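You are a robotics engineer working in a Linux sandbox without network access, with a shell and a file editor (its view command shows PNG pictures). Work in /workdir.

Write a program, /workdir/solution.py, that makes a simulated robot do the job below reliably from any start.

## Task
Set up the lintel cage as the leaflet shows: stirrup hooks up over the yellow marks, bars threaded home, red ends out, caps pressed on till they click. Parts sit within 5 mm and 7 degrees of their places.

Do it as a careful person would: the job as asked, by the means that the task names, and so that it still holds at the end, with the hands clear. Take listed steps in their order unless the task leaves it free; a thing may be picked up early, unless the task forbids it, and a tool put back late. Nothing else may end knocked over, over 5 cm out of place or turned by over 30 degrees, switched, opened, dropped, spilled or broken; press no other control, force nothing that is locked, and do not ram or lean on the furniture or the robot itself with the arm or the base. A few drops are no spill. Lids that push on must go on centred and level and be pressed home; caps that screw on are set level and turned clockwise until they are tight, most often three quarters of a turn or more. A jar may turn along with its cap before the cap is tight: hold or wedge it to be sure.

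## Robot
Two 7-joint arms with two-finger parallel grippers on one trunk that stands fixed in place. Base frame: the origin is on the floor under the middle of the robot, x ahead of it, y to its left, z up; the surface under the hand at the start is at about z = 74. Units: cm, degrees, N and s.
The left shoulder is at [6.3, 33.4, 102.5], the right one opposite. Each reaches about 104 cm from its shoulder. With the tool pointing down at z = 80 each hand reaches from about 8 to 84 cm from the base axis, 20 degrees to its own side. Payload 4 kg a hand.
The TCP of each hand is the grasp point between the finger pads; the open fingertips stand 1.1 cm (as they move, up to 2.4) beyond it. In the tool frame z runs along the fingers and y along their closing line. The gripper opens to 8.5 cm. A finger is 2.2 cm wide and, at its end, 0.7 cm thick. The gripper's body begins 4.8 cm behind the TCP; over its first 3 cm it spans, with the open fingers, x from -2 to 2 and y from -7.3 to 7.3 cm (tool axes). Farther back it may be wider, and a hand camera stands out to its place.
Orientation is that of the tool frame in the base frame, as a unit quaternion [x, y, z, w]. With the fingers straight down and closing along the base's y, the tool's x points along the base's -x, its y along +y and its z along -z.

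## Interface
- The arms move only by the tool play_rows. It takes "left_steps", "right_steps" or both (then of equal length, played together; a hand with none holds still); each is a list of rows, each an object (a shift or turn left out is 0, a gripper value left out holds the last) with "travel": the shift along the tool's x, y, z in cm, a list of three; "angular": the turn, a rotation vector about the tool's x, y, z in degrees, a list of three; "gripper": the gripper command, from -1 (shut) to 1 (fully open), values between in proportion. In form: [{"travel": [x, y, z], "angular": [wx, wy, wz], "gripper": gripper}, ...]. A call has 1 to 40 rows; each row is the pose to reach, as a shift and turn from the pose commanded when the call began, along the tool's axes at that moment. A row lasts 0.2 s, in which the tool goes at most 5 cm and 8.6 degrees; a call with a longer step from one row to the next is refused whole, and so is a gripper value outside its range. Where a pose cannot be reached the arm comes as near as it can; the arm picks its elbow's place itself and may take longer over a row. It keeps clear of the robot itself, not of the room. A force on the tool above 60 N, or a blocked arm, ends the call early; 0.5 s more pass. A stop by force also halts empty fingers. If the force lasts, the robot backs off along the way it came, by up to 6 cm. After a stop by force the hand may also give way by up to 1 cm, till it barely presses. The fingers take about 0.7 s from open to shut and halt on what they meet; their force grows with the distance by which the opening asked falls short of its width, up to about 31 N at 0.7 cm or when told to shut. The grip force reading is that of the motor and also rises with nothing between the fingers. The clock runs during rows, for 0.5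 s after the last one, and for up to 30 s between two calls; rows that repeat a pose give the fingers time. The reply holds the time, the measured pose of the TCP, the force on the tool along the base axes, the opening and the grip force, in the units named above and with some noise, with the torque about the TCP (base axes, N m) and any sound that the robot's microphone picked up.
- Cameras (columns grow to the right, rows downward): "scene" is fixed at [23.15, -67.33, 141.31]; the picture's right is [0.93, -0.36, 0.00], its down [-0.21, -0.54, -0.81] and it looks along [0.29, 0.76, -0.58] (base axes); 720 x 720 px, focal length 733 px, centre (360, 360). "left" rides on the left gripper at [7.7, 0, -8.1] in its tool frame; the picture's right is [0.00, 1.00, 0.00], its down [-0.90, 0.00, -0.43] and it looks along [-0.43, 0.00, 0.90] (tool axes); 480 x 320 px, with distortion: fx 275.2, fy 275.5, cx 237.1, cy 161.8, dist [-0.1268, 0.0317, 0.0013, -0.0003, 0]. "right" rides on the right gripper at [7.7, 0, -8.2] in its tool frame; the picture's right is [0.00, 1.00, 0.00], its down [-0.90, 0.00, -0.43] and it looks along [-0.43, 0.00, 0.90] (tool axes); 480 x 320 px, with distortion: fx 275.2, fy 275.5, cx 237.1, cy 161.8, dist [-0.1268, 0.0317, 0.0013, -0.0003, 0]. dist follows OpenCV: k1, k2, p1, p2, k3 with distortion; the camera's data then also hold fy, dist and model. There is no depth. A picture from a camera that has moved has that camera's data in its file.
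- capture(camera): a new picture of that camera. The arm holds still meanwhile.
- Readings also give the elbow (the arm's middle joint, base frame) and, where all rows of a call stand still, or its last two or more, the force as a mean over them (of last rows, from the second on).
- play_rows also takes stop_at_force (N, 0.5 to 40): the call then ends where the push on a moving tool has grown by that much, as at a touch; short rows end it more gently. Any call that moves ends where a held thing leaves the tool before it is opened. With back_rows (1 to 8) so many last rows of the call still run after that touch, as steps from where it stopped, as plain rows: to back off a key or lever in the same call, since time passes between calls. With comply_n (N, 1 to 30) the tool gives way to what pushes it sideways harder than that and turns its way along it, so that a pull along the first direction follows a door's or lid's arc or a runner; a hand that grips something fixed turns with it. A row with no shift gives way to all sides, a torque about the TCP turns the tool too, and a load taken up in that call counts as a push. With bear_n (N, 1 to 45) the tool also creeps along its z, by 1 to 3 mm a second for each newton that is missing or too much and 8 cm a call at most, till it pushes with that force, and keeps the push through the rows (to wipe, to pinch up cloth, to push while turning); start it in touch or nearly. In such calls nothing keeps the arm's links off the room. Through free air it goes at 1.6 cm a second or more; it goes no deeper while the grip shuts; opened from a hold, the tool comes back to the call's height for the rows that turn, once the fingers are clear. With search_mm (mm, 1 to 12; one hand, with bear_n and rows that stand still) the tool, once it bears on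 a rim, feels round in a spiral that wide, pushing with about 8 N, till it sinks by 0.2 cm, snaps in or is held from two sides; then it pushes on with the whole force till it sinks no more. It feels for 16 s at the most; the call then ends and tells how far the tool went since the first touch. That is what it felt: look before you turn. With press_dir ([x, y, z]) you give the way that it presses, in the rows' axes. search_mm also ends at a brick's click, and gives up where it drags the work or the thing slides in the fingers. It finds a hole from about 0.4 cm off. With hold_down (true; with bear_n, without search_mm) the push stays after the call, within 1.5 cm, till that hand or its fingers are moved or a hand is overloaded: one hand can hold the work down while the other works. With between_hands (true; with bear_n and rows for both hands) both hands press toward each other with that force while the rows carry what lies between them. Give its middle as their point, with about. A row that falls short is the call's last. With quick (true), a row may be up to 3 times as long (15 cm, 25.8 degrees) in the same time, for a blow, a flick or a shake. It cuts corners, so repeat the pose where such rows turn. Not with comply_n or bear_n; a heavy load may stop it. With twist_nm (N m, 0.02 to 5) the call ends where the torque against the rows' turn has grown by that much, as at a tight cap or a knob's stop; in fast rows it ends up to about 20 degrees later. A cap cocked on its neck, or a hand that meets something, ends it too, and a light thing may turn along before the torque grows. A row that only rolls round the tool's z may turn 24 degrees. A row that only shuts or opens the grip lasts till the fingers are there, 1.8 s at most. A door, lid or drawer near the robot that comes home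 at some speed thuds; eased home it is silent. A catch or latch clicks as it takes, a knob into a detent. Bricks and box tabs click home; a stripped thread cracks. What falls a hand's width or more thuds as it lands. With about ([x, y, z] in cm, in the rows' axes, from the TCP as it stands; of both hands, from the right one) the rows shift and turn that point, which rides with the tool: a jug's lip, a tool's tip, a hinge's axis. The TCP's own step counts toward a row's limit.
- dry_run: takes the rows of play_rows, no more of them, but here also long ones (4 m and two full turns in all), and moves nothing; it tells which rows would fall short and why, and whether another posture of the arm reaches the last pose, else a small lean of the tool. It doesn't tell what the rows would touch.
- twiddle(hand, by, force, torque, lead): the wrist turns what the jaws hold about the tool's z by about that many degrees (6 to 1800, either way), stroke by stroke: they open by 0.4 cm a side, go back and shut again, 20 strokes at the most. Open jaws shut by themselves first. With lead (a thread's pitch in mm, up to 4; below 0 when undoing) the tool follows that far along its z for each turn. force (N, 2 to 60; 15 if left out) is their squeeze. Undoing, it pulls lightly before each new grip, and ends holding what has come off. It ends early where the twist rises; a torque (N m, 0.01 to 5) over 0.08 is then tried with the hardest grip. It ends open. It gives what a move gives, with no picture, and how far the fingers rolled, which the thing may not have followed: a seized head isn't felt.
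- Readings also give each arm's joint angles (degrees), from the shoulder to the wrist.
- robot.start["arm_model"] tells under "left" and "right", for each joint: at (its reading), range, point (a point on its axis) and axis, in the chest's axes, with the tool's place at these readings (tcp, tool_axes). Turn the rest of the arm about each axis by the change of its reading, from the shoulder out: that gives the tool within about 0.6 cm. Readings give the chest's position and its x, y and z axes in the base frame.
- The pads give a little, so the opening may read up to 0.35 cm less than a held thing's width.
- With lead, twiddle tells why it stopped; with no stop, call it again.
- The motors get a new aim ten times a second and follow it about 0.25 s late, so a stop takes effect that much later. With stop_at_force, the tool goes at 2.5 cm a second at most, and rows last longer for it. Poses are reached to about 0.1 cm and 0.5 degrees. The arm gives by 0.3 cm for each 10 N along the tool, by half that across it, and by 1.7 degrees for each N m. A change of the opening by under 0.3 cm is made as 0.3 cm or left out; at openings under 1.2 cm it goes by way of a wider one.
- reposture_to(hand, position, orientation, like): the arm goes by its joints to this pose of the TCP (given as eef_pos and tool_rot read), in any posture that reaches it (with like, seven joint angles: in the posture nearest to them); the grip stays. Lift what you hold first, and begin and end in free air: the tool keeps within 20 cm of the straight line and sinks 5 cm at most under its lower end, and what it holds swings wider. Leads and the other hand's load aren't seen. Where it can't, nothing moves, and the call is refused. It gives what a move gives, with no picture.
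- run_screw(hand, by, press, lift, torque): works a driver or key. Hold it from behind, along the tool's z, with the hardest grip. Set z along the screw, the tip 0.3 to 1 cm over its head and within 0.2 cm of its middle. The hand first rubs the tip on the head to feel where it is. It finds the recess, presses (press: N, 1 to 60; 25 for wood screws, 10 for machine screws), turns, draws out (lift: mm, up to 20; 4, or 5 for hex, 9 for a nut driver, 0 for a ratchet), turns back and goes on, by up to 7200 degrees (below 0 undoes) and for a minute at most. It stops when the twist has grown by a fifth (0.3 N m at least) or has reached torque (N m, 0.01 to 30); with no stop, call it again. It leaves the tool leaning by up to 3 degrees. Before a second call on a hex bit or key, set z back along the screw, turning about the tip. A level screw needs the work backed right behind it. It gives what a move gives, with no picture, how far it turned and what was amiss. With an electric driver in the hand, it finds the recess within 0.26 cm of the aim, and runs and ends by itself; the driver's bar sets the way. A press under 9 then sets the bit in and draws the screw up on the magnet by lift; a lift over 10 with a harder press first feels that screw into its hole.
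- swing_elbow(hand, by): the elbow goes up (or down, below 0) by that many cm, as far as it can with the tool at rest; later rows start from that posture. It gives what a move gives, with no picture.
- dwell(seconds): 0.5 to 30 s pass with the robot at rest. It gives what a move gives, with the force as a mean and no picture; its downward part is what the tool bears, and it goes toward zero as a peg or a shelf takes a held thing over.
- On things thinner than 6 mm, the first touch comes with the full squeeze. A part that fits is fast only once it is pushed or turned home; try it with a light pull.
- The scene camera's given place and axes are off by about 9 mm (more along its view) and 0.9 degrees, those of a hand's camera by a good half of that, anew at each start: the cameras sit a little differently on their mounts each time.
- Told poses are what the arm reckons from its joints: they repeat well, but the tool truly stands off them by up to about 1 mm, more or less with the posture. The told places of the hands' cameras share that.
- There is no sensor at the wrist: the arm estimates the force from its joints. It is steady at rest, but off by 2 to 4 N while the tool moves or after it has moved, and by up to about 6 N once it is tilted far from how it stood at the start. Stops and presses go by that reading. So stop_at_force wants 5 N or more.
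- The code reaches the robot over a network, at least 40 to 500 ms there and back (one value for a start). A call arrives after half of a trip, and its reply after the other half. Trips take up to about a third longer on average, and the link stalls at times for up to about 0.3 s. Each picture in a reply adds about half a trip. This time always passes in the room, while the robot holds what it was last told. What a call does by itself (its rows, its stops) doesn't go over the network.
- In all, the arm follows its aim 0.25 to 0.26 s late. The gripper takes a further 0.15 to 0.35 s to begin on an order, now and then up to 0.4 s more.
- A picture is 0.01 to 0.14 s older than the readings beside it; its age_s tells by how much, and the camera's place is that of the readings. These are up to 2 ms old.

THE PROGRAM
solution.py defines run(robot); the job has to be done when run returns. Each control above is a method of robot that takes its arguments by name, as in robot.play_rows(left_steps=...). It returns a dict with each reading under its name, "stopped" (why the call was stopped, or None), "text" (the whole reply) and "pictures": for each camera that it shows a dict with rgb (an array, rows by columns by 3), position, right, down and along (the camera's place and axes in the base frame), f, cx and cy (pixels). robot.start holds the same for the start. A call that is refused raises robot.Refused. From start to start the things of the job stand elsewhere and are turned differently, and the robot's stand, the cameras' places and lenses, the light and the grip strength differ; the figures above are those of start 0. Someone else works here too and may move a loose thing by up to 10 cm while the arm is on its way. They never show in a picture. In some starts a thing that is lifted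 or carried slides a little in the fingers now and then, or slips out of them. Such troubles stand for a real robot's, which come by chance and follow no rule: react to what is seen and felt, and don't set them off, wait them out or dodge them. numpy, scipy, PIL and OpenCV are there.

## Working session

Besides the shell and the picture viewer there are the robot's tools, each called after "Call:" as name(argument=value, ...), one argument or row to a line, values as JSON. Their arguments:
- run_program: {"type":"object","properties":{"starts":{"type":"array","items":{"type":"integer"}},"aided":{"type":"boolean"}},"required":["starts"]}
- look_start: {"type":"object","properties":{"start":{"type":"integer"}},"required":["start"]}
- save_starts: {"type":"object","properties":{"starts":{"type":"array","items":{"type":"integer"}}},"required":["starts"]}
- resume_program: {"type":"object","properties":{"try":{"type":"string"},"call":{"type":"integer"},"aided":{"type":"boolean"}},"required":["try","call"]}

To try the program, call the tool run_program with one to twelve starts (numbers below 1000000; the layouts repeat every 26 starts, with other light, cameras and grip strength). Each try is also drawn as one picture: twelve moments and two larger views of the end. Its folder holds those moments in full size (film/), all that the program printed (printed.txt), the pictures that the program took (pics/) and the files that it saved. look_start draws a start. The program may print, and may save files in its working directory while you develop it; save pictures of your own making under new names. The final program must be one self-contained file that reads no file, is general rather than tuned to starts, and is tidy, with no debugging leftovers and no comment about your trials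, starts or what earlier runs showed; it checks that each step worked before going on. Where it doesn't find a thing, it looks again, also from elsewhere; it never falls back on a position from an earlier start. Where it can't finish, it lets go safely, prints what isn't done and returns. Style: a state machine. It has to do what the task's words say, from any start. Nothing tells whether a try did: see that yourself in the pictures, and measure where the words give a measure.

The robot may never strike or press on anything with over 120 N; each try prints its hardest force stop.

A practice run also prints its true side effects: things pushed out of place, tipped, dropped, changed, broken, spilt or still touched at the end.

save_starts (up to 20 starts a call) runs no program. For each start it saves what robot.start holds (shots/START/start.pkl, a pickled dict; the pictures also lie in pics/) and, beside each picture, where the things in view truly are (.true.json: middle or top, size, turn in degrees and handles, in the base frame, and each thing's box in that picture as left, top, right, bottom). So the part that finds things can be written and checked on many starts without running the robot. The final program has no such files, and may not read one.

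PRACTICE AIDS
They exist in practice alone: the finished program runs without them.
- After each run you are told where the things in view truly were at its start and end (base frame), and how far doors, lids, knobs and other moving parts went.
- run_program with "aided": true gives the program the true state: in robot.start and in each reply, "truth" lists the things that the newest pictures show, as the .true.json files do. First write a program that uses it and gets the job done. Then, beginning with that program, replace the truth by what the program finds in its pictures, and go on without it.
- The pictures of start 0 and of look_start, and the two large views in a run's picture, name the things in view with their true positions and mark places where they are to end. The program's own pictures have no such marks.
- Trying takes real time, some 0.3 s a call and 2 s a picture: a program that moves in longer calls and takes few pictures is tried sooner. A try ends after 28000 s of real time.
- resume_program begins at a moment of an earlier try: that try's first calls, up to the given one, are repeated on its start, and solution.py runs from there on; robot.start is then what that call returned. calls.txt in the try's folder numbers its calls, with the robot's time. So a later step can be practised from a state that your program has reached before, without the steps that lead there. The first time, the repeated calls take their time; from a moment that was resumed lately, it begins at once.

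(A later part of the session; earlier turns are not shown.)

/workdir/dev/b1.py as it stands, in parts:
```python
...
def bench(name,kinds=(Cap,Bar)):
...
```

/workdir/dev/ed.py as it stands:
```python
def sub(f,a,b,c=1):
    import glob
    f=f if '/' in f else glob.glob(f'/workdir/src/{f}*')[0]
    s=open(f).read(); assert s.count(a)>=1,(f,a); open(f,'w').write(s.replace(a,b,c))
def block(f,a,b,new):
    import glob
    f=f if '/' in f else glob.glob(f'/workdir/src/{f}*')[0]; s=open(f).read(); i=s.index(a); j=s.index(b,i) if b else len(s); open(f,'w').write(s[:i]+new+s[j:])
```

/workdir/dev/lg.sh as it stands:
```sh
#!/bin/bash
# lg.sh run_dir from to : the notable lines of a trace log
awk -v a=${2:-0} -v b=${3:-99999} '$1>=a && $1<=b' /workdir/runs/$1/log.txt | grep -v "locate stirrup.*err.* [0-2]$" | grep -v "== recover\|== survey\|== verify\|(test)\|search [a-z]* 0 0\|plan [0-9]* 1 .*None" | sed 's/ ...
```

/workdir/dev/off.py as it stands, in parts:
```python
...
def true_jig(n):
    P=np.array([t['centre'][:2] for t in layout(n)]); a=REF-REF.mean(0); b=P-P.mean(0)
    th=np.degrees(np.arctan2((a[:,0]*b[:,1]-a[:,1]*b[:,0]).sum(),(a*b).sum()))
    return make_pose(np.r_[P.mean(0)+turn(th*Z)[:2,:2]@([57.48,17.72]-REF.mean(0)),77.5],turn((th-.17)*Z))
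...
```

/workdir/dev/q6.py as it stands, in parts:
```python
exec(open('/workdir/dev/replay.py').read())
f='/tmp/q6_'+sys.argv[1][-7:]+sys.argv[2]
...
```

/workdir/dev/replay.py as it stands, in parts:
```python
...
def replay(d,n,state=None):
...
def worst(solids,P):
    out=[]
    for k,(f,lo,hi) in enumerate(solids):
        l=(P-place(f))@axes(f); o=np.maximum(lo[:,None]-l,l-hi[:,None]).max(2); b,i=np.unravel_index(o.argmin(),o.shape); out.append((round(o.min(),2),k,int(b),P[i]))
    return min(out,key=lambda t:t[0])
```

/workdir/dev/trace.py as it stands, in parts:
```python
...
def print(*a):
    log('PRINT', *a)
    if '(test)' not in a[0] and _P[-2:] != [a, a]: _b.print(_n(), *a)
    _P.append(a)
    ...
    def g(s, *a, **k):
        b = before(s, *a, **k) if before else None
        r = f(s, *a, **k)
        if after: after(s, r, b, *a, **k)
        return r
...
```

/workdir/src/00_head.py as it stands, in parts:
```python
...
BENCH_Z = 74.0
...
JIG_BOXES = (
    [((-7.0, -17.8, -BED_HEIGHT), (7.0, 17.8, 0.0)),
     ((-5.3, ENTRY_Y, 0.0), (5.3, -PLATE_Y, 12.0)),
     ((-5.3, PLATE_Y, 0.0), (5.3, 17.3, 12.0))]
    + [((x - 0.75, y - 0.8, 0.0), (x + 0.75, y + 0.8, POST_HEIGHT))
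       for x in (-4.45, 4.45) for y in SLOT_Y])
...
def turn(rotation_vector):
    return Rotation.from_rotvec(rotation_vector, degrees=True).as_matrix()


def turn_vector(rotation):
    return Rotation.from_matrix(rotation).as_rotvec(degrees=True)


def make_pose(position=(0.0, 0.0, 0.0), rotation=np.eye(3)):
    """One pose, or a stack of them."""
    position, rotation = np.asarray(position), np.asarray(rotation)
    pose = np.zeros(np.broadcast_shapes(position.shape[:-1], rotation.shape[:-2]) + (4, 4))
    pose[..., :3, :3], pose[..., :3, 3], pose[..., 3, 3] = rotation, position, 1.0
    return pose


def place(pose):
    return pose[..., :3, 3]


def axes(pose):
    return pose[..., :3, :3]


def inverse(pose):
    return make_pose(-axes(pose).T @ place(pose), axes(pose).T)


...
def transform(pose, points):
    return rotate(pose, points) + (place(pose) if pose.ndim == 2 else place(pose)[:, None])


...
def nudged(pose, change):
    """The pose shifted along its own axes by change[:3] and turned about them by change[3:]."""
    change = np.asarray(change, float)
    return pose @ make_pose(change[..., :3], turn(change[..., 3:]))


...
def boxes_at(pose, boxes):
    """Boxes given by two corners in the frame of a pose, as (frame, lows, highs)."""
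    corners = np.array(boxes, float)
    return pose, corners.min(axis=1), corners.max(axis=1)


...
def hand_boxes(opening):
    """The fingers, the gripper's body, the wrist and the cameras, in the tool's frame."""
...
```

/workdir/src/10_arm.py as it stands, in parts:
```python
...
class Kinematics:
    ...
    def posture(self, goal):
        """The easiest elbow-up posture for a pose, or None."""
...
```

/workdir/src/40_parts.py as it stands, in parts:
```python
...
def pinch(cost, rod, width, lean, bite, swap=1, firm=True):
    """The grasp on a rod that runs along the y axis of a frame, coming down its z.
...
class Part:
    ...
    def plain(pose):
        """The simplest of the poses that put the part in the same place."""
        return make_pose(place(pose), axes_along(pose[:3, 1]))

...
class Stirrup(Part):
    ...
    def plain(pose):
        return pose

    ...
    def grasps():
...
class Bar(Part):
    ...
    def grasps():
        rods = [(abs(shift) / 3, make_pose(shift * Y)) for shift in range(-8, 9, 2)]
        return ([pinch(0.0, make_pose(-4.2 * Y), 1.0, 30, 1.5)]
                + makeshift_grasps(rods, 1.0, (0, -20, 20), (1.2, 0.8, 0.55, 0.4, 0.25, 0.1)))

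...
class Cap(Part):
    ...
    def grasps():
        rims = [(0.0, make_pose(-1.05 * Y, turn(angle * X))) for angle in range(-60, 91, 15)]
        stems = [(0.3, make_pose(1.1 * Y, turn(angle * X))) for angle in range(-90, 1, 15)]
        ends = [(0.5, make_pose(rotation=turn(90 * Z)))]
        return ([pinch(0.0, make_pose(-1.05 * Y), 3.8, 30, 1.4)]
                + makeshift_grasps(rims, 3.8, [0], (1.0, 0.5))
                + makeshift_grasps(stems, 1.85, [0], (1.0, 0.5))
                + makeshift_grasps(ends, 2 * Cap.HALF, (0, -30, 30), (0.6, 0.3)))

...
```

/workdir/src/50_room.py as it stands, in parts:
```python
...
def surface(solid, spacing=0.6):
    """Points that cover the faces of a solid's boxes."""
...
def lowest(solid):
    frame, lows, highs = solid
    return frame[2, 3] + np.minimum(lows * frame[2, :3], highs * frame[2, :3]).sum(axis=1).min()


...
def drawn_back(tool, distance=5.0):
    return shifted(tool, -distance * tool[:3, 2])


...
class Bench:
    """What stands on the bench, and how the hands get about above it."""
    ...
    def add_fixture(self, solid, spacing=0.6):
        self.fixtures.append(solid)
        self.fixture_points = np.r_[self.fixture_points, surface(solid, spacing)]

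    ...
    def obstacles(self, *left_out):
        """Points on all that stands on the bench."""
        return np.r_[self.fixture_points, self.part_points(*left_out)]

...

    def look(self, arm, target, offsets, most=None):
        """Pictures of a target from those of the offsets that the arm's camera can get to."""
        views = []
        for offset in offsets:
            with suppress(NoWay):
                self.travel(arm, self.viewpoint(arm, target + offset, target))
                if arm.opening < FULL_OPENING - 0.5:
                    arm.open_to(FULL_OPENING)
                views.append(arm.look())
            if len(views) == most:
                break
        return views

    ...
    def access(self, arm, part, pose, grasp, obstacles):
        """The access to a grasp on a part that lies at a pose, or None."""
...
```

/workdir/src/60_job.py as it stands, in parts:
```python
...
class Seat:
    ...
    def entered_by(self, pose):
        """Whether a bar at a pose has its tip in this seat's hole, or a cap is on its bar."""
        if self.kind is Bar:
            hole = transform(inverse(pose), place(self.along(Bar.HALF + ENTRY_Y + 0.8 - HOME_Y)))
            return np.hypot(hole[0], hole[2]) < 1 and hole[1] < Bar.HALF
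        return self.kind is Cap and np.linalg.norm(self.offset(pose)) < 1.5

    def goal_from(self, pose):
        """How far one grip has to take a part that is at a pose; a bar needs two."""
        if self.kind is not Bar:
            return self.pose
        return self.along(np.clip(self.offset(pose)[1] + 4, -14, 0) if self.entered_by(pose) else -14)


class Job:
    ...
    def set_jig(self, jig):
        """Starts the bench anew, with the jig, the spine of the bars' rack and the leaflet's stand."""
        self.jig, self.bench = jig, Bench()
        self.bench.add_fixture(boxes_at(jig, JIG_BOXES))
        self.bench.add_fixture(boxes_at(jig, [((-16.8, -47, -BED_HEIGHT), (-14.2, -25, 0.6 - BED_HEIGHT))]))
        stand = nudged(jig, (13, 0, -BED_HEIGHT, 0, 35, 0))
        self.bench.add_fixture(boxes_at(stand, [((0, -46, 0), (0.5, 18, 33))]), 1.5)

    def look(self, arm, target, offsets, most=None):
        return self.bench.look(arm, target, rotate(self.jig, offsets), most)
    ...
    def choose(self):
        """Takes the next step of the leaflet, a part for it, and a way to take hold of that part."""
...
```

```bash
cd /workdir && cat dev/trace.py dev/rec.py
```

```text
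# ---- development trace ----
import builtins as _b, time as _t
np.set_printoptions(suppress=True, precision=2, linewidth=220)
_LOG = open('log.txt', 'w'); _J = [None]
def _n(): return len(_J[0].link.robot.log) - 1
def log(*a): _b.print(_n(), *a, file=_LOG, flush=True)
_P = []
def print(*a):
    log('PRINT', *a)
    if '(test)' not in a[0] and _P[-2:] != [a, a]: _b.print(_n(), *a)
    _P.append(a)
def _d(a, b):
    d = inverse(a) @ b; return np.r_[place(d), turn_vector(axes(d))]
def _inJ(p): return _d(_J[0].jig, p)
def _err(kind, p):
    T = [t for t in _J[0].link.readings.get('truth', []) if kind.NAME in t['name']]
    if not T: return ''
    t = min(T, key=lambda t: np.linalg.norm(t['centre'] - place(p)))
    return 'err', rotate(inverse(_J[0].jig), place(p) - t['centre']), t['tilt']
def _wrap(cls, name, after=None, before=None):
    f = getattr(cls, name)
    def g(s, *a, **k):
        b = before(s, *a, **k) if before else None
        r = f(s, *a, **k)
        if after: after(s, r, b, *a, **k)
        return r
    g.__name__ = name; setattr(cls, name, g)
_wrap(Job, '__init__', lambda s, *a: _J.__setitem__(0, s))
for _s in 'find_jig measure_jig survey pick lift withdraw set_down lay_down seat_stirrup thread_bar press_cap verify recover finish'.split():
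    _wrap(Job, _s, before=lambda s, _s=_s: log('==', _s, s.seat and s.seat.name, 't', s.link.readings['time'], 'cpu', round(_t.process_time())))
_S = []
_fit = fit
def fit(*a, **k):
    r = _fit(*a, **k); _S.append(round(float(r[1]), 2)); return r
_cal = calibrate
def calibrate(j, v):
    r = _cal(j, v); log('cal', place(r[0]), turn_vector(axes(r[0])), np.array(r[1]), _J[0].left.mount, _J[0].right.mount)
    _pickle.dump((r[0], _J[0].left.mount, _J[0].right.mount, _J[0].left.tint, _J[0].right.tint), open('cal.pkl', 'wb')); return r
_spot = spot_jig
def spot_jig(v):
    r = _spot(v); log('spot', round(r[0], 2)); return r
_search = search
def search(kind, count, views, *a):
    r = _search(kind, count, views, *a); log('search', kind.NAME, count, len(r), 'views', len(views)); return r
_wrap(Job, 'locate', lambda s, r, b, part, *a, **k: log('  locate', part.NAME, _S, _inJ(part.pose), 'moved', _d(b, part.pose), *_err(part, part.pose)), lambda s, part, *a, **k: (_S.clear(), part.pose)[1])
_wrap(Job, 'measure_load', lambda s, r, b, *a, **k: log('  load', [max(_S)], len(_S), 'change', _d(inverse(b), inverse(s.arm.grasp.tool)), *_err(s.part, s.arm.load_pose)), lambda s, *a, **k: (_S.clear(), s.arm.grasp.tool)[1])
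_wrap(Job, 'let_go', before=lambda s, *a, **k: log('  let go', _inJ(s.arm.load_pose), 'F', rotate(inverse(s.jig), s.arm.force), *_err(s.part, s.arm.load_pose)))
_wrap(Bench, 'pick', lambda s, r, b, arm, part, g, goals=(): (not r or not r.grasp.firm) and log('  plan', len(g), len(goals), 'cpu', round(_t.process_time() - b, 1), *(r and (np.array([r.grasp.cost, r.cost, r.opening]), place(r.grasp.tool), r.tool[:3, 2]) or [None])), lambda *a: _t.process_time())
_wrap(Link, 'call', lambda s, r, b, c, **k: (r.get('stopped') or r.get('heard')) and log('  !', (r.get('stopped') or '')[:60], r.get('heard'), 'F', _J[0].arm.force))


# ---- development recorder ----
import pickle as _pickle, traceback as _tb, sys as _sys
class _Rec:
    def __init__(s, r): s._r = r; s.start = r.start; s.Refused = r.Refused; s.log = [('start', {}, r.start)]
    def __getattr__(s, n):
        def f(**kw):
            try: r = getattr(s._r, n)(**kw)
            except s.Refused as e:
                s.log.append((n, kw, {'refused': str(e)})); raise
            s.log.append((n, kw, r)); return r
        return f
_run = run
def run(robot):
    r = _Rec(robot)
    try: _run(r)
    finally: _pickle.dump(r.log, open('rec.pkl', 'wb'))
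```

Call:
run_program(
  starts=[100,101,102,103,104,105,106,107],
  aided=true,
)

```text
start 100: the program ran to its end; ended at 790 s after 444 calls; force stops 0; side effects: none; picture: runs/030_start100/film.png
truly, at the start (base frame, cm): lintel stirrup middle [47.9, 31.1, 80.3], turned -89.0 degrees; lintel stirrup middle [48.0, 26.1, 80.3], turned -89.0 degrees; lintel stirrup middle [48.1, 21.1, 80.3], turned -89.0 degrees; lintel stirrup middle [48.2, 16.1, 80.3], turned -89.0 degrees; lintel stirrup middle [48.3, 11.1, 80.3], turned -89.0 degrees; red-ended bar middle [44.9, -17.8, 76.1], turned -179.0 degrees; red-ended bar middle [48.7, -17.8, 76.1], turned 1.0 degrees; red-ended bar middle [52.7, -17.7, 76.1], turned 1.0 degrees; red-ended bar middle [56.9, -17.6, 76.1], turned -179.0 degrees; mushroom cap middle [74.7, -10.2, 76.4], turned 177.0 degrees; mushroom cap middle [74.8, -18.0, 76.4], turned 177.0 degrees; mushroom cap middle [75.0, -25.8, 76.4], turned 177.0 degrees; mushroom cap middle [75.1, -33.6, 76.4], turned 177.0 degrees
truly, at the end (base frame, cm): lintel stirrup middle [65.5, 29.6, 83.0], turned -89.0 degrees; lintel stirrup middle [65.5, 24.1, 83.0], turned 91.0 degrees; lintel stirrup middle [65.7, 18.6, 83.0], turned -88.0 degrees; lintel stirrup middle [65.7, 13.0, 83.0], turned 92.0 degrees; lintel stirrup middle [65.9, 7.7, 83.0], turned -89.0 degrees; red-ended bar middle [62.6, 15.8, 78.8], turned -179.0 degrees; red-ended bar middle [62.6, 15.8, 87.0], turned 1.0 degrees; red-ended bar middle [68.8, 15.9, 87.0], turned 1.0 degrees; red-ended bar middle [68.8, 15.9, 78.8], turned -179.0 degrees; mushroom cap middle [62.9, -3.1, 87.0], turned 178.0 degrees; mushroom cap middle [69.2, -3.0, 87.0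], turned 3.0 degrees; mushroom cap middle [62.9, -3.1, 78.8], turned 180.0 degrees; mushroom cap middle [69.2, -3.0, 78.8], turned 2.0 degrees
444 The cage is set up.

start 101: the program ran to its end; ended at 826 s after 433 calls; force stops 0; side effects: none; picture: runs/030_start101/film.png
truly, at the start (base frame, cm): lintel stirrup middle [41.1, 41.9, 80.3], turned -85.0 degrees; lintel stirrup middle [41.6, 37.0, 80.3], turned -85.0 degrees; lintel stirrup middle [42.0, 32.0, 80.3], turned -85.0 degrees; lintel stirrup middle [42.5, 27.0, 80.3], turned -85.0 degrees; lintel stirrup middle [43.0, 22.0, 80.3], turned -85.0 degrees; red-ended bar middle [41.8, -7.1, 76.1], turned -175.0 degrees; red-ended bar middle [45.6, -6.7, 76.1], turned 5.0 degrees; red-ended bar middle [49.6, -6.4, 76.1], turned 5.0 degrees; red-ended bar middle [53.8, -6.0, 76.1], turned -175.0 degrees; mushroom cap middle [70.9, 2.7, 76.4], turned -179.0 degrees; mushroom cap middle [71.7, -5.0, 76.4], turned -179.0 degrees; mushroom cap middle [72.4, -12.8, 76.4], turned -179.0 degrees; mushroom cap middle [73.1, -20.6, 76.4], turned -179.0 degrees
truly, at the end (base frame, cm): lintel stirrup middle [58.8, 41.9, 83.0], turned -85.0 degrees; lintel stirrup middle [59.2, 36.1, 83.0], turned 96.0 degrees; lintel stirrup middle [59.8, 30.9, 83.0], turned -85.0 degrees; lintel stirrup middle [60.2, 25.4, 83.0], turned 95.0 degrees; lintel stirrup middle [60.8, 20.0, 83.0], turned -85.0 degrees; red-ended bar middle [56.9, 27.8, 78.8], turned -175.0 degrees; red-ended bar middle [56.9, 27.8, 87.0], turned 5.0 degrees; red-ended bar middle [63.1, 28.4, 87.0], turned 5.0 degrees; red-ended bar middle [63.1, 28.4, 78.8], turned -175.0 degrees; mushroom cap middle [58.6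, 9.0, 87.0], turned 8.0 degrees; mushroom cap middle [64.9, 9.6, 87.0], turned 6.0 degrees; mushroom cap middle [58.6, 9.0, 78.8], turned -176.0 degrees; mushroom cap middle [64.9, 9.6, 78.8], turned 7.0 degrees
433 The cage is set up.

start 102: the program ran to its end; ended at 954 s after 535 calls; force stops 0; side effects: none; picture: runs/030_start102/film.png
truly, at the start (base frame, cm): lintel stirrup middle [48.9, 31.9, 80.3], turned -90.0 degrees; lintel stirrup middle [48.9, 26.9, 80.3], turned -90.0 degrees; lintel stirrup middle [48.9, 21.9, 80.3], turned -90.0 degrees; lintel stirrup middle [48.9, 16.9, 80.3], turned -90.0 degrees; lintel stirrup middle [48.9, 11.9, 80.3], turned -90.0 degrees; red-ended bar middle [45.1, -17.0, 76.1], turned -180.0 degrees; red-ended bar middle [48.9, -16.9, 76.1], turned 0.0 degrees; red-ended bar middle [52.9, -16.9, 76.1], turned 0.0 degrees; red-ended bar middle [57.1, -16.9, 76.1], turned -180.0 degrees; mushroom cap middle [75.0, -9.8, 76.4], turned 176.0 degrees; mushroom cap middle [75.0, -17.6, 76.4], turned 176.0 degrees; mushroom cap middle [75.1, -25.4, 76.4], turned 176.0 degrees; mushroom cap middle [75.1, -33.2, 76.4], turned 176.0 degrees
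truly, at the end (base frame, cm): lintel stirrup middle [66.3, 30.3, 83.0], turned -90.0 degrees; lintel stirrup middle [66.3, 24.5, 83.0], turned 91.0 degrees; lintel stirrup middle [66.5, 19.2, 83.0], turned -90.0 degrees; lintel stirrup middle [66.4, 13.7, 83.0], turned 90.0 degrees; lintel stirrup middle [66.5, 8.2, 83.0], turned -90.0 degrees; red-ended bar middle [63.3, 16.4, 78.8], turned -180.0 degrees; red-ended bar middle [63.3, 16.4, 87.0], turned 0.0 degrees; red-ended bar middle [69.5, 16.4, 87.0], turned 0.0 degrees; red-ended bar middle [69.5, 16.4, 78.8], turned -180.0 degrees; mushroom cap middle [63.4, -2.5, 87.0], turned 1.0 degrees; mushroom cap middle [69.6, -2.5, 87.0], turned 3.0 degrees; mushroom cap middle [63.4, -2.5, 78.8], turned 173.0 degrees; mushroom cap middle [69.6, -2.5, 78.8], turned 178.0 degrees
535 The cage is set up.

start 103: the program ran to its end; ended at 893 s after 426 calls; force stops 0; side effects: none; picture: runs/030_start103/film.png
truly, at the start (base frame, cm): lintel stirrup middle [36.8, 42.6, 80.3], turned -87.0 degrees; lintel stirrup middle [37.0, 37.6, 80.3], turned -87.0 degrees; lintel stirrup middle [37.2, 32.6, 80.3], turned -87.0 degrees; lintel stirrup middle [37.5, 27.6, 80.3], turned -87.0 degrees; lintel stirrup middle [37.7, 22.6, 80.3], turned -87.0 degrees; red-ended bar middle [35.2, -6.4, 76.1], turned -177.0 degrees; red-ended bar middle [39.0, -6.2, 76.1], turned 3.0 degrees; red-ended bar middle [43.0, -6.0, 76.1], turned 3.0 degrees; red-ended bar middle [47.2, -5.8, 76.1], turned -177.0 degrees; mushroom cap middle [64.7, 2.1, 76.4], turned 179.0 degrees; mushroom cap middle [65.1, -5.7, 76.4], turned 179.0 degrees; mushroom cap middle [65.5, -13.5, 76.4], turned 179.0 degrees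; mushroom cap middle [65.8, -21.3, 76.4], turned 179.0 degrees
truly, at the end (base frame, cm): lintel stirrup middle [54.4, 41.7, 83.0], turned -87.0 degrees; lintel stirrup middle [54.6, 36.1, 83.0], turned 93.0 degrees; lintel stirrup middle [54.9, 30.7, 83.0], turned -87.0 degrees; lintel stirrup middle [55.1, 25.0, 83.0], turned 92.0 degrees; lintel stirrup middle [55.5, 19.5, 83.0], turned -87.0 degrees; red-ended bar middle [51.9, 27.7, 78.8], turned -177.0 degrees; red-ended bar middle [51.9, 27.7, 87.0], turned 3.0 degrees; red-ended bar middle [58.1, 28.0, 87.0], turned 3.0 degrees; red-ended bar middle [58.1, 28.0, 78.8], turned -177.0 degrees; mushroom cap middle [52.8, 8.9, 87.0], turned -178.0 degrees; mushroom cap middle [59.0, 9.1, 87.0], turned 5.0 degrees; mushroom cap middle [52.7, 8.9, 78.8], turned 5.0 degrees; mushroom cap middle [59.0, 9.1, 78.8], turned -178.0 degrees
426 The cage is set up.

start 104: the program ran to its end; ended at 1215 s after 578 calls; force stops 0; side effects: none; picture: runs/030_start104/film.png
truly, at the start (base frame, cm): lintel stirrup middle [49.1, 39.3, 80.3], turned -96.0 degrees; lintel stirrup middle [48.6, 34.4, 80.3], turned -96.0 degrees; lintel stirrup middle [48.0, 29.4, 80.3], turned -96.0 degrees; lintel stirrup middle [47.5, 24.4, 80.3], turned -96.0 degrees; lintel stirrup middle [46.9, 19.5, 80.3], turned -96.0 degrees; red-ended bar middle [39.8, -8.8, 76.1], turned 174.0 degrees; red-ended bar middle [43.6, -9.2, 76.1], turned -6.0 degrees; red-ended bar middle [47.5, -9.7, 76.1], turned -6.0 degrees; red-ended bar middle [51.7, -10.2, 76.1], turned 174.0 degrees; mushroom cap middle [70.3, -5.2, 76.4], turned 169.0 degrees; mushroom cap middle [69.4, -12.9, 76.4], turned 169.0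 degrees; mushroom cap middle [68.5, -20.7, 76.4], turned 169.0 degrees; mushroom cap middle [67.7, -28.4, 76.4], turned 169.0 degrees
truly, at the end (base frame, cm): lintel stirrup middle [66.3, 35.7, 83.0], turned -96.0 degrees; lintel stirrup middle [65.7, 29.9, 83.0], turned 84.0 degrees; lintel stirrup middle [65.2, 24.5, 83.0], turned -96.0 degrees; lintel stirrup middle [64.5, 19.2, 83.0], turned 84.0 degrees; lintel stirrup middle [64.0, 13.8, 83.0], turned -96.0 degrees; red-ended bar middle [61.7, 22.2, 78.8], turned 174.0 degrees; red-ended bar middle [61.7, 22.2, 87.0], turned -6.0 degrees; red-ended bar middle [67.9, 21.5, 87.0], turned -6.0 degrees; red-ended bar middle [67.9, 21.5, 78.8], turned 174.0 degrees; mushroom cap middle [59.5, 3.5, 87.0], turned 173.0 degrees; mushroom cap middle [65.7, 2.8, 87.0], turned 172.0 degrees; mushroom cap middle [59.5, 3.5, 78.8], turned 174.0 degrees; mushroom cap middle [65.7, 2.8, 78.8], turned 173.0 degrees
239 press_cap: stopped in row 9 (right hand): the held thing left the tool
272 lay_down: stopped in row 9 (right hand): the held thing left the tool
307 lay_down: the right arm cannot change its posture
578 The cage is set up.

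start 105: the program ran to its end; ended at 840 s after 425 calls; force stops 0; side effects: none; picture: runs/030_start105/film.png
truly, at the start (base frame, cm): lintel stirrup middle [44.6, 37.9, 80.3], turned -92.0 degrees; lintel stirrup middle [44.4, 32.9, 80.3], turned -92.0 degrees; lintel stirrup middle [44.3, 27.9, 80.3], turned -92.0 degrees; lintel stirrup middle [44.1, 22.9, 80.3], turned -92.0 degrees; lintel stirrup middle [43.9, 17.9, 80.3], turned -92.0 degrees; red-ended bar middle [39.0, -10.8, 76.1], turned 178.0 degrees; red-ended bar middle [42.8, -11.0, 76.1], turned -2.0 degrees; red-ended bar middle [46.8, -11.1, 76.1], turned -2.0 degrees; red-ended bar middle [51.0, -11.3, 76.1], turned 178.0 degrees; mushroom cap middle [69.1, -4.8, 76.4], turned 174.0 degrees; mushroom cap middle [68.9, -12.6, 76.4], turned 174.0 degrees; mushroom cap middle [68.6, -20.4, 76.4], turned 174.0 degrees; mushroom cap middle [68.3, -28.2, 76.4], turned 174.0 degrees
truly, at the end (base frame, cm): lintel stirrup middle [62.1, 35.5, 83.0], turned -92.0 degrees; lintel stirrup middle [61.8, 29.9, 83.0], turned 89.0 degrees; lintel stirrup middle [61.7, 24.3, 83.0], turned -91.0 degrees; lintel stirrup middle [61.4, 18.8, 83.0], turned 88.0 degrees; lintel stirrup middle [61.4, 13.5, 83.0], turned -92.0 degrees; red-ended bar middle [58.4, 21.8, 78.8], turned 178.0 degrees; red-ended bar middle [58.4, 21.8, 87.0], turned -2.0 degrees; red-ended bar middle [64.7, 21.6, 87.0], turned -2.0 degrees; red-ended bar middle [64.7, 21.6, 78.8], turned 178.0 degrees; mushroom cap middle [57.8, 2.9, 87.0], turned -1.0 degrees; mushroom cap middle [64.0, 2.7, 87.0], turned 178.0 degrees; mushroom cap middle [57.8, 2.9, 78.8], turned -1.0 degrees; mushroom cap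 middle [64.0, 2.7, 78.8], turned -2.0 degrees
425 The cage is set up.

start 106: the program ran to its end; ended at 1463 s after 678 calls; force stops 0; side effects: none; picture: runs/030_start106/film.png
truly, at the start (base frame, cm): lintel stirrup middle [48.9, 38.9, 80.3], turned -89.0 degrees; lintel stirrup middle [49.1, 33.9, 80.3], turned -89.0 degrees; lintel stirrup middle [49.2, 28.9, 80.3], turned -89.0 degrees; lintel stirrup middle [49.3, 23.9, 80.3], turned -89.0 degrees; lintel stirrup middle [49.5, 18.9, 80.3], turned -89.0 degrees; red-ended bar middle [46.3, -10.1, 76.1], turned -179.0 degrees; red-ended bar middle [50.1, -10.0, 76.1], turned 1.0 degrees; red-ended bar middle [54.1, -9.9, 76.1], turned 1.0 degrees; red-ended bar middle [58.3, -9.8, 76.1], turned -179.0 degrees; mushroom cap middle [76.0, -2.3, 76.4], turned 177.0 degrees; mushroom cap middle [76.2, -10.1, 76.4], turned 177.0 degrees; mushroom cap middle [76.4, -17.9, 76.4], turned 177.0 degrees; mushroom cap middle [76.6, -25.7, 76.4], turned 177.0 degrees
truly, at the end (base frame, cm): lintel stirrup middle [66.6, 37.6, 83.0], turned -89.0 degrees; lintel stirrup middle [66.6, 31.9, 83.0], turned 91.0 degrees; lintel stirrup middle [66.9, 26.6, 83.0], turned -89.0 degrees; lintel stirrup middle [66.9, 20.8, 83.0], turned 92.0 degrees; lintel stirrup middle [67.2, 15.5, 83.0], turned -88.0 degrees; red-ended bar middle [63.7, 23.7, 78.8], turned -179.0 degrees; red-ended bar middle [50.1, -9.9, 76.1], turned 1.0 degrees; red-ended bar middle [70.0, 23.8, 87.0], turned 1.0 degrees; red-ended bar middle [69.9, 23.8, 78.8], turned -179.0 degrees; mushroom cap middle [76.0, -2.3, 76.4], turned 177.0 degrees; mushroom cap middle [76.2, -10.1, 76.4], turned 177.0 degrees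; mushroom cap middle [64.2, 4.8, 78.8], turned 175.0 degrees; mushroom cap middle [70.4, 4.9, 78.8], turned -179.0 degrees
678 Not done: upper near bar, upper far cap, upper near cap

start 107: the program ran to its end; ended at 867 s after 435 calls; force stops 0; side effects: none; picture: runs/030_start107/film.png
truly, at the start (base frame, cm): lintel stirrup middle [40.0, 30.7, 80.3], turned -90.0 degrees; lintel stirrup middle [40.0, 25.7, 80.3], turned -90.0 degrees; lintel stirrup middle [40.0, 20.7, 80.3], turned -90.0 degrees; lintel stirrup middle [40.0, 15.7, 80.3], turned -90.0 degrees; lintel stirrup middle [39.9, 10.7, 80.3], turned -90.0 degrees; red-ended bar middle [35.9, -18.1, 76.1], turned 180.0 degrees; red-ended bar middle [39.8, -18.1, 76.1], turned 0.0 degrees; red-ended bar middle [43.8, -18.2, 76.1], turned 0.0 degrees; red-ended bar middle [47.9, -18.2, 76.1], turned 180.0 degrees; mushroom cap middle [65.9, -11.2, 76.4], turned 176.0 degrees; mushroom cap middle [65.9, -19.0, 76.4], turned 176.0 degrees; mushroom cap middle [65.8, -26.8, 76.4], turned 176.0 degrees; mushroom cap middle [65.8, -34.6, 76.4], turned 176.0 degrees
truly, at the end (base frame, cm): lintel stirrup middle [57.5, 29.0, 83.0], turned -90.0 degrees; lintel stirrup middle [57.5, 23.3, 83.0], turned 90.0 degrees; lintel stirrup middle [57.5, 17.9, 83.0], turned -90.0 degrees; lintel stirrup middle [57.4, 12.2, 83.0], turned 91.0 degrees; lintel stirrup middle [57.5, 6.7, 83.0], turned -90.0 degrees; red-ended bar middle [54.3, 15.1, 78.8], turned 180.0 degrees; red-ended bar middle [54.3, 15.1, 87.0], turned 0.0 degrees; red-ended bar middle [60.6, 15.1, 87.0], turned 0.0 degrees; red-ended bar middle [60.6, 15.1, 78.8], turned 180.0 degrees; mushroom cap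 middle [54.3, -3.8, 87.0], turned 1.0 degrees; mushroom cap middle [60.5, -3.8, 87.0], turned 1.0 degrees; mushroom cap middle [54.3, -3.8, 78.8], turned 179.0 degrees; mushroom cap middle [60.5, -3.8, 78.8], turned 0.0 degrees
435 The cage is set up.
```

```bash
cd /workdir && dev/lg.sh 030_start106 300 450 | cut -c1-150 | head -60; grep " cal " runs/030_*/log.txt | awk 'NR%2==0' | cut -c1-100
```

```text
303 load [0.82] 1 change [-0.03 -0.23 -0.02 -0.18 0.02 0.22] err [-0.03 -0.14 -0.02] 90
307 let go [ 3.07 -15.92 9.47 -0.02 0.1 0.31] F [-0.2 0.01 -0.3 ] err [-0.04 -0.17 -0.13] 90
309 == pick upper far bar
311 locate bar [0.83] [ 3.09 -15.79 9.45 -0.31 -0. 0.14] err [-0.02 -0.03 -0.05] 90
314 == thread_bar upper far bar
315 ! stopped in row 30 (right hand): the force on the tool change None F [ 2.6 -0.7 2.9]
316 let go [ 3.13 -2.75 9.62 0.34 -0.01 -0.19] F [-0.18 -3. 1.1 ] err [-0.01 0. 0.12] 90
320 locate bar [0.52] [ 3.08 -2.6 9.53 0.28 0.01 0.06] err [-0.05 0.15 0.03] 90
320 plan 325 4 cpu 0.1 [2.38 0.03 3.2 ] [-0. -0. 1.6] [-0. -0. -1.]
320 == pick upper near bar
322 locate bar [0.9] [-17.5 -35.95 -1.41 0.01 -0. 0.43] err [0.11 0.09 0. ] 90
325 == lift upper near bar
329 load [0.75] 1 change [ 0.01 -0.01 -0.1 0.12 0.33 -0.16] err [ 0.02 0.07 -0.07] 90
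329 == lay_down upper near bar
333 load [0.83] 1 change [ 0.02 -0.05 0.04 0.15 -0.48 0.09] err [ 0.01 0. -0.1 ] 90
335 let go [-17.55 -35.96 -1.37 -0.12 0.09 -0.07] F [ 2.77 -1.37 0.3 ] err [ 0.06 0.08 -0.06] 90
355 search bar 1 1 views 6
355 locate bar [0.85] [-17.59 -35.85 -1.41 0.01 -0. -0.01] err [0.02 0.09 0. ] 90
355 locate cap [0.94] [ 8.43 -28.96 -1.16 -0. -3.06 -0.59] err [-0.04 0.04 -0.05] 90
355 locate cap [0.94] [ 8.48 -36.74 -1.19 -0.47 -2.92 -0.05] err [-0. 0.06 -0.08] 90
355 plan 325 4 cpu 0.1 [2.38 0.03 3.2 ] [-0. -0. 1.6] [-0. -0. -1.]
355 == pick upper near bar
357 locate bar [0.88] [-17.59 -35.85 -1.41 0.01 -0. 0.16] err [0.02 0.09 0. ] 90
360 == lift upper near bar
366 load [0.74] 1 change [ 0.03 0.02 -0.2 -0.28 0.07 -0.15] err [-0. 0.07 -0.2 ] 90
366 == lay_down upper near bar
370 load [0.76] 1 change [ 0.03 -0.07 0.12 0.4 -1.6 0.14] err [ 0.1 0.02 -0.01] 90
372 let go [-17.54 -35.94 -1.41 -0.1 -0.16 0. ] F [ 5.23 0.97 -1.1 ] err [ 0.07 0.09 -0.1 ] 90
392 search bar 1 1 views 6
392 locate bar [0.85] [-17.58 -35.91 -1.41 0.01 -0. -0.03] err [0.03 0.13 0. ] 90
392 locate cap [0.95] [ 8.44 -28.98 -1.16 -0.48 -2.48 -1.02] err [-0.03 0.01 -0.05] 90
392 locate cap [0.95] [ 8.48 -36.76 -1.17 -0.23 -3.16 -0.34] err [-0. 0.04 -0.06] 90
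392 plan 325 4 cpu 0.1 [2.38 0.03 3.2 ] [-0. -0. 1.6] [-0. -0. -1.]
392 == pick upper near bar
394 locate bar [0.77] [-17.56 -35.91 -1.41 0.01 -0. 0.4 ] err [0.05 0.13 0. ] 90
397 == lift upper near bar
403 load [0.79] 1 change [ 0.06 -0.04 -0.07 -0.13 -0.26 0.01] err [ 0.05 0.08 -0.15] 90
403 == lay_down upper near bar
407 load [0.72] 1 change [-0.01 0.04 0.08 0.32 0.55 0.02] err [ 0.01 0.11 -0.04] 90
409 let go [-13.5 -35.95 -1.41 0.27 -0.13 0.04] F [ 2.87 -1.37 0.9 ] err [ 0.11 0.09 -0.1 ] 90
427 search bar 1 1 views 6
427 locate bar [0.82] [-13.63 -35.89 -1.41 0.01 -0. 0.03] err [-0.02 0.15 0. ] 90
427 locate cap [0.94] [ 8.46 -28.94 -1.15 -0.47 -0.44 -0.99] err [-0.02 0.05 -0.05] 90
427 locate cap [0.95] [ 8.47 -36.75 -1.16 -0.01 2.23 -0.8 ] err [-0.01 0.05 -0.06] 90
427 plan 325 4 cpu 0.1 [2.38 0.02 3.2 ] [-0. -0. 1.6] [-0. -0. -1.]
427 == pick upper near bar
429 locate bar [0.85] [-13.63 -35.89 -1.41 0.01 -0. -0.17] err [-0.03 0.15 0. ] 90
432 == lift upper near bar
437 load [0.78] 1 change [ 0.04 -0.09 -0.12 0.27 -0.12 0.03] err [ 0.07 0.1 -0.08] 90
437 == lay_down upper near bar
443 load [0.74] 2 change [ 0. -0.02 -0.02 0.01 0.26 0.06] err [ 0.01 0.06 -0.17] 90
445 let go [-13.55 -35.88 -1.42 0.04 -0.27 0.11] F [ 3.69 -0.59 0.6 ] err [ 0.06 0.06 -0.11] 90
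runs/030_start100/log.txt:32 cal [65.54 18.58 77.63] [ 0.01 -0.02  1.12] [0.93 0.95 0.92 0.9  0.98 1
runs/030_start101/log.txt:35 cal [59.74 30.67 77.62] [-0.04 -0.    5.27] [0.94 1.   0.98 0.89 0.98 0
runs/030_start102/log.txt:34 cal [66.52 19.22 77.48] [-0.   -0.01  0.17] [0.96 1.   0.92 0.9  0.93 0
runs/030_start103/log.txt:32 cal [54.89 30.55 77.51] [-0.02 -0.    2.7 ] [0.91 1.   0.95 0.92 1.   1
runs/030_start104/log.txt:32 cal [65.11 24.58 77.55] [ 0.01 -0.01 -6.48] [0.94 1.   0.96 0.87 0.99 0
runs/030_start105/log.txt:36 cal [61.65 24.37 77.55] [-0.04  0.02 -2.03] [0.91 1.   0.99 0.87 0.99 1
runs/030_start106/log.txt:32 cal [66.79 26.47 77.5 ] [-0.01  0.01  1.45] [0.93 1.   0.96 0.89 0.98 1
runs/030_start107/log.txt:34 cal [57.5  17.76 77.51] [-0.03 -0.01 -0.23] [0.93 1.   0.95 0.85 0.97 0
```

```bash
cd /workdir && cat > dev/q7.py <<'EOF'
exec(open('/workdir/dev/replay.py').read())
job,V,L=replay('runs/030_start106',320,'pick')
self=job.bench; arm=job.arm; part=job.part; g=part.grasps()[0]; J=inverse(job.jig)
ob=self.obstacles(part)
for pose in (part.plain(part.pose), job.seat.goal_from(part.pose)):
    tool=pose@g.tool
    print(transform(J,place(tool)), self.access(arm,part,pose,g,ob) is not None)
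    w=worst([boxes_at(tool,hand_boxes(g.width))],ob); print(' room',w[:3],transform(J,w[3]), 'wrist',cdist([place(drawn_back(tool, 31))], ob).min())
    for op in g.width+np.array([.9,1.6,2.2]):
        print('  ',[worst([boxes_at(drawn_back(tool,d),hand_boxes(op))],ob)[:3] for d in (0,2,5)])
    print(' posture',arm.kinematics.posture(drawn_back(tool)),arm.kinematics.posture(tool))
    k=arm.kinematics; print(np.linalg.norm(place(drawn_back(tool,31))-k.shoulder),np.linalg.norm(place(drawn_back(tool,36))-k.shoulder),k.span, k.shoulder,k.limits)
EOF
python dev/q7.py
```

```text
[-17.61 -40.8   -0.28] False
 room (np.float64(0.04), 0, 0) [-16.8  -40.46  -2.9 ] wrist 28.629185021812216
   [(np.float64(0.05), 0, 0), (np.float64(1.46), 0, 0), (np.float64(3.27), 0, 0)]
   [(np.float64(0.09), 0, 0), (np.float64(1.46), 0, 0), (np.float64(3.3), 0, 0)]
   [(np.float64(0.14), 0, 0), (np.float64(1.46), 0, 0), (np.float64(3.35), 0, 0)]
 posture [  0.15  40.32   0.   106.1  -45.76  44.33 -52.21] [  3.4   45.68   0.   106.73 -52.31  39.16 -47.14]
44.73219033674637 45.04470752089462 73.51800603672578 [  6.03 -33.53 102.49] [[-175.  175.]
 [-126.  126.]
 [-175.  175.]
 [   2.  145.]
 [-175.  175.]
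 [-117.  117.]
 [-175.  175.]]
[ -3.13 -21.45  10.7 ] True
 room (np.float64(1.57), 0, 0) [ -2.36 -17.39   9.  ] wrist 31.81552618018695
   [(np.float64(1.57), 0, 0), (np.float64(2.17), 0, 0), (np.float64(3.52), 0, 0)]
   [(np.float64(1.57), 0, 0), (np.float64(2.17), 0, 0), (np.float64(3.55), 0, 0)]
   [(np.float64(1.57), 0, 0), (np.float64(2.17), 0, 0), (np.float64(3.33), 0, 0)]
 posture [ 18.7   50.     0.    58.95 -31.77  65.08 -95.1 ] [ 20.88  53.64   0.    59.68 -32.87  60.3  -94.4 ]
64.17194350308357 64.37732618840315 73.51800603672578 [  6.03 -33.53 102.49] [[-175.  175.]
 [-126.  126.]
 [-175.  175.]
 [   2.  145.]
 [-175.  175.]
 [-117.  117.]
 [-175.  175.]]
```

```bash
cd /workdir && python - <<'EOF'
exec(open('dev/ed.py').read())
block('60','        self.jig, self.bench = jig, Bench()','    def look(self','''        self.jig, self.bench = jig, Bench()
        under_jig = make_pose((*jig[:2, 3], BENCH_Z), axes(jig))
        self.bench.add_fixture(boxes_at(jig, JIG_BOXES))
        self.bench.add_fixture(boxes_at(under_jig, [((-16.8, -47, 0), (-14.2, -25, 0.4))]))
        self.bench.add_fixture(boxes_at(nudged(under_jig, (13, 0, 0, 0, 35, 0)), [((0, -46, 0), (0.5, 18, 33))]), 1.5)

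''')
sub('40','''        return ([pinch(0.0, make_pose(-4.2 * Y), 1.0, 30, 1.5)]
''','''        return ([pinch(cost, make_pose(-4.2 * Y), 1.0, 30, bite) for cost, bite in ((0.0, 1.5), (1.5, 1.15))]
''')
sub('40','''        return ([pinch(0.0, make_pose(-1.05 * Y), 3.8, 30, 1.4)]
''','''        return ([pinch(cost, make_pose(-1.05 * Y), 3.8, 30, bite) for cost, bite in ((0.0, 1.4), (1.5, 1.0))]
''')
EOF
cat > dev/q7.py <<'EOF'
# margins of the nominal accesses
exec(open('/workdir/dev/replay.py').read())
job,V,L=replay(sys.argv[1],int(sys.argv[2]),'pick')
parts=job.bench.parts; job.set_jig(job.jig); job.bench.parts=parts
for k,hs in job.holders.items():
    for h in hs: job.bench.add_fixture(boxes_at(h,k.HOLDER))
self=job.bench; J=inverse(job.jig)
for s in job.seats: s.tries=0
def margins(a,part):
    ob=self.obstacles(part); pts=np.r_[ob, surface(boxes_at(a.pose, part.BOXES))]; tool=a.tool; k=job.arm.kinematics
    return np.array([lowest(boxes_at(tool, hand_boxes(a.grasp.width)))-BENCH_Z, worst([boxes_at(tool,hand_boxes(a.grasp.width))],ob)[0], min(worst([boxes_at(drawn_back(tool,d),hand_boxes(a.opening))],pts)[0] for d in (0,2,5)),a.opening,a.grasp.cost,a.cost, k.span-np.linalg.norm(place(drawn_back(tool,36))-k.shoulder)])
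while job.choose() is not None:
    goal=job.seat.pose if job.seat.entered_by(job.part.pose) else job.seat.goal_from(job.part.pose)
    put=self.put(job.arm,job.part,job.access.grasp,[goal],self.obstacles(job.part))
    print(f'{job.seat.name:16}',margins(job.access,job.part),margins(put,job.part))
    job.part.pose=goal
    if goal is job.seat.pose: job.seat.part=job.part
EOF
grep -m1 "== pick" runs/030_start106/log.txt; python dev/q7.py runs/030_start106 $(grep -m1 "== pick" runs/030_start106/log.txt | cut -d' ' -f1)
```

```text
58 == pick stirrup 5 t 141.0 cpu 19
stirrup 5        [10.07  1.89  0.7   2.8   0.    0.21 25.09] [12.9   1.1   0.7   2.8   0.    0.21  8.03]
stirrup 4        [10.09  1.86  0.7   2.8   0.    0.71 25.2 ] [12.9   2.1   0.7   2.8   0.    0.21  9.31]
stirrup 3        [10.11  1.97  0.7   2.8   0.    0.21 24.72] [12.9   2.1   0.7   2.8   0.    0.21  7.52]
stirrup 2        [10.08  1.92  0.7   2.8   0.    0.43 23.7 ] [12.9   2.1   0.7   2.8   0.    0.21  7.84]
stirrup 1        [10.06  4.46  0.7   2.8   0.    0.21 22.17] [12.9   1.1   0.7   2.8   0.    0.21  5.21]
lower far bar    [ 0.6   0.79  0.75  2.6   0.    0.21 20.37] [3.3  1.5  0.92 3.2  0.   0.11 4.88]
lower far bar    [3.31 1.62 1.05 3.2  0.   0.11 7.35] [3.3  1.24 1.05 3.2  0.   0.11 4.79]
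lower near bar   [ 0.6   0.2   0.3   3.2   0.    1.11 24.52] [ 3.3   1.5   0.92  3.2   0.    0.11 10.8 ]
lower near bar   [ 3.31  3.12  1.05  3.2   0.    0.11 13.52] [ 3.3   1.24  1.05  3.2   0.    0.11 10.71]
lower far cap    [0.99 0.45 1.   6.   0.   0.32 1.71] [3.4  1.35 1.1  6.   0.   0.11 5.37]
lower near cap   [1.01 0.47 1.   6.   0.   0.13 2.68] [ 3.4   0.62  0.45  4.7   0.    0.81 11.34]
upper far bar    [ 0.6   0.2   0.28  3.2   0.    1.15 28.46] [11.57  1.57  0.92  3.2   0.    0.11  3.36]
upper far bar    [11.58  5.77  1.05  3.2   0.    0.11  5.77] [11.57  1.31  1.05  3.2   0.    0.11  3.27]
upper near bar   [ 0.6   2.41  0.92  3.2   0.    0.17 32.25] [11.57  1.57  0.92  3.2   0.    0.11  9.14]
upper near bar   [11.58  7.72  1.05  3.2   0.    0.11 11.78] [11.57  1.31  1.05  3.2   0.    0.11  9.05]
upper far cap    [1.   0.46 0.81 6.   0.   0.17 2.62] [11.67  1.35  1.1   6.    0.    0.11  3.84]
upper near cap   [1.01 0.46 0.83 6.   0.   0.45 2.04] [11.67  0.62  0.45  4.7   0.    0.81  9.67]
```

```bash
cd /workdir && cat > dev/q8.py <<'EOF'
# nominal plan at the corners of the layout range
exec(open('/workdir/dev/replay.py').read())
import copy
T=np.array([np.r_[place(true_jig(n))[:2],turn_vector(axes(true_jig(n)))[2]] for n in range(26)]); print(T.T.round(1))
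job,V,L=replay('runs/030_start106',58,'pick')
j0=job.jig; P0=[p.pose for p in job.bench.parts]; H0={k:list(v) for k,v in job.holders.items()}; S0=[s.pose for s in job.seats]; parts=job.bench.parts
for x,y,a in itertools.product((52,69),(15,33),(-9,9)):
    j=make_pose((x,y,77.5),turn(a*Z)); M=j@inverse(j0); job.set_jig(j); self=job.bench; self.parts=parts
    for p,q in zip(parts,P0): p.pose=M@q
    for s,q in zip(job.seats,S0): s.pose=M@q; s.tries=0; s.part=None
    job.holders={k:[M@h for h in v] for k,v in H0.items()}
    for k,hs in job.holders.items():
        for h in hs: self.add_fixture(boxes_at(h,k.HOLDER))
    out=[]
    try:
      while job.choose() is not None:
        goal=job.seat.pose if job.seat.entered_by(job.part.pose) else job.seat.goal_from(job.part.pose)
        put=self.put(job.arm,job.part,job.access.grasp,[goal],self.obstacles(job.part)); k=job.arm.kinematics
        out.append(('' if job.access.grasp.firm else '!')+'/'.join('X' if a_ is None else str(round(k.span-np.linalg.norm(place(drawn_back(a_.tool,36))-k.shoulder))) for a_ in (job.access,put)))
        job.part.pose=goal
        if goal is job.seat.pose: job.seat.part=job.part
    except Setback as e: out.append(str(e))
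    print(x,y,a,*out)
EOF
python dev/q8.py
```

```text
[[65.1 61.7 66.8 57.5 59.5 65.5 59.8 58.5 62.2 63.1 58.7 71.5 65.5 70.8 64.6 59.5 61.6 59.5 67.4 63.5 56.8 58.4 65.6 59.8 66.4 54.9]
 [24.5 24.3 26.4 17.7 15.6 19.  20.5 32.5 26.6 24.2 23.  16.6 29.  15.3 25.8 21.4 22.8 27.6 15.4 16.7 17.7 28.6 18.5 30.7 19.  30.5]
 [-6.4 -2.   1.5 -0.2  0.2 -4.2  1.9  3.7 -4.4 -4.   6.3 -5.5 -2.  -6.3  1.6 -0.7 -2.7  6.7 -5.9 -1.2  0.6  2.5  1.1  5.4  0.2  2.8]]
52 15 -9 31/14 30/26 30/13 33/18 31/15 !30/X 32/29 !32/X 38/34 24/29 26/35 !35/X 29/26 !36/X 35/32 27/27 27/33
52 15 9 33/17 31/27 33/18 30/17 26/13 26/17 15/17 30/23 21/23 5/17 8/23 33/15 14/15 37/21 19/21 10/15 11/21
52 33 -9 29/14 31/27 32/16 33/29 28/11 44/22 30/22 !29/X 35/26 30/23 29/28 !31/X 27/20 !33/X 32/24 26/21 23/26
52 33 9 33/16 33/29 28/11 32/27 30/13 27/11 14/11 31/17 20/17 8/12 9/17 35/9 12/9 39/15 18/15 9/10 8/16
69 15 -9 21/4 21/5 21/3 20/4 18/1 28/12 15/12 32/18 21/18 9/13 10/19 36/11 13/11 40/16 19/16 10/11 10/17
69 15 9 23/7 21/7 19/3 17/2 18/4 9/X 13/X 17/X 21/X there is no way to take hold of a bar
69 33 -9 19/3 21/6 22/6 23/8 24/6 28/7 14/7 31/12 19/12 13/8 12/13 35/6 12/6 38/11 17/10 10/7 7/12
69 33 9 24/7 24/8 23/6 22/6 20/3 10/X 14/X 18/X 22/X there is no way to take hold of a bar
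```

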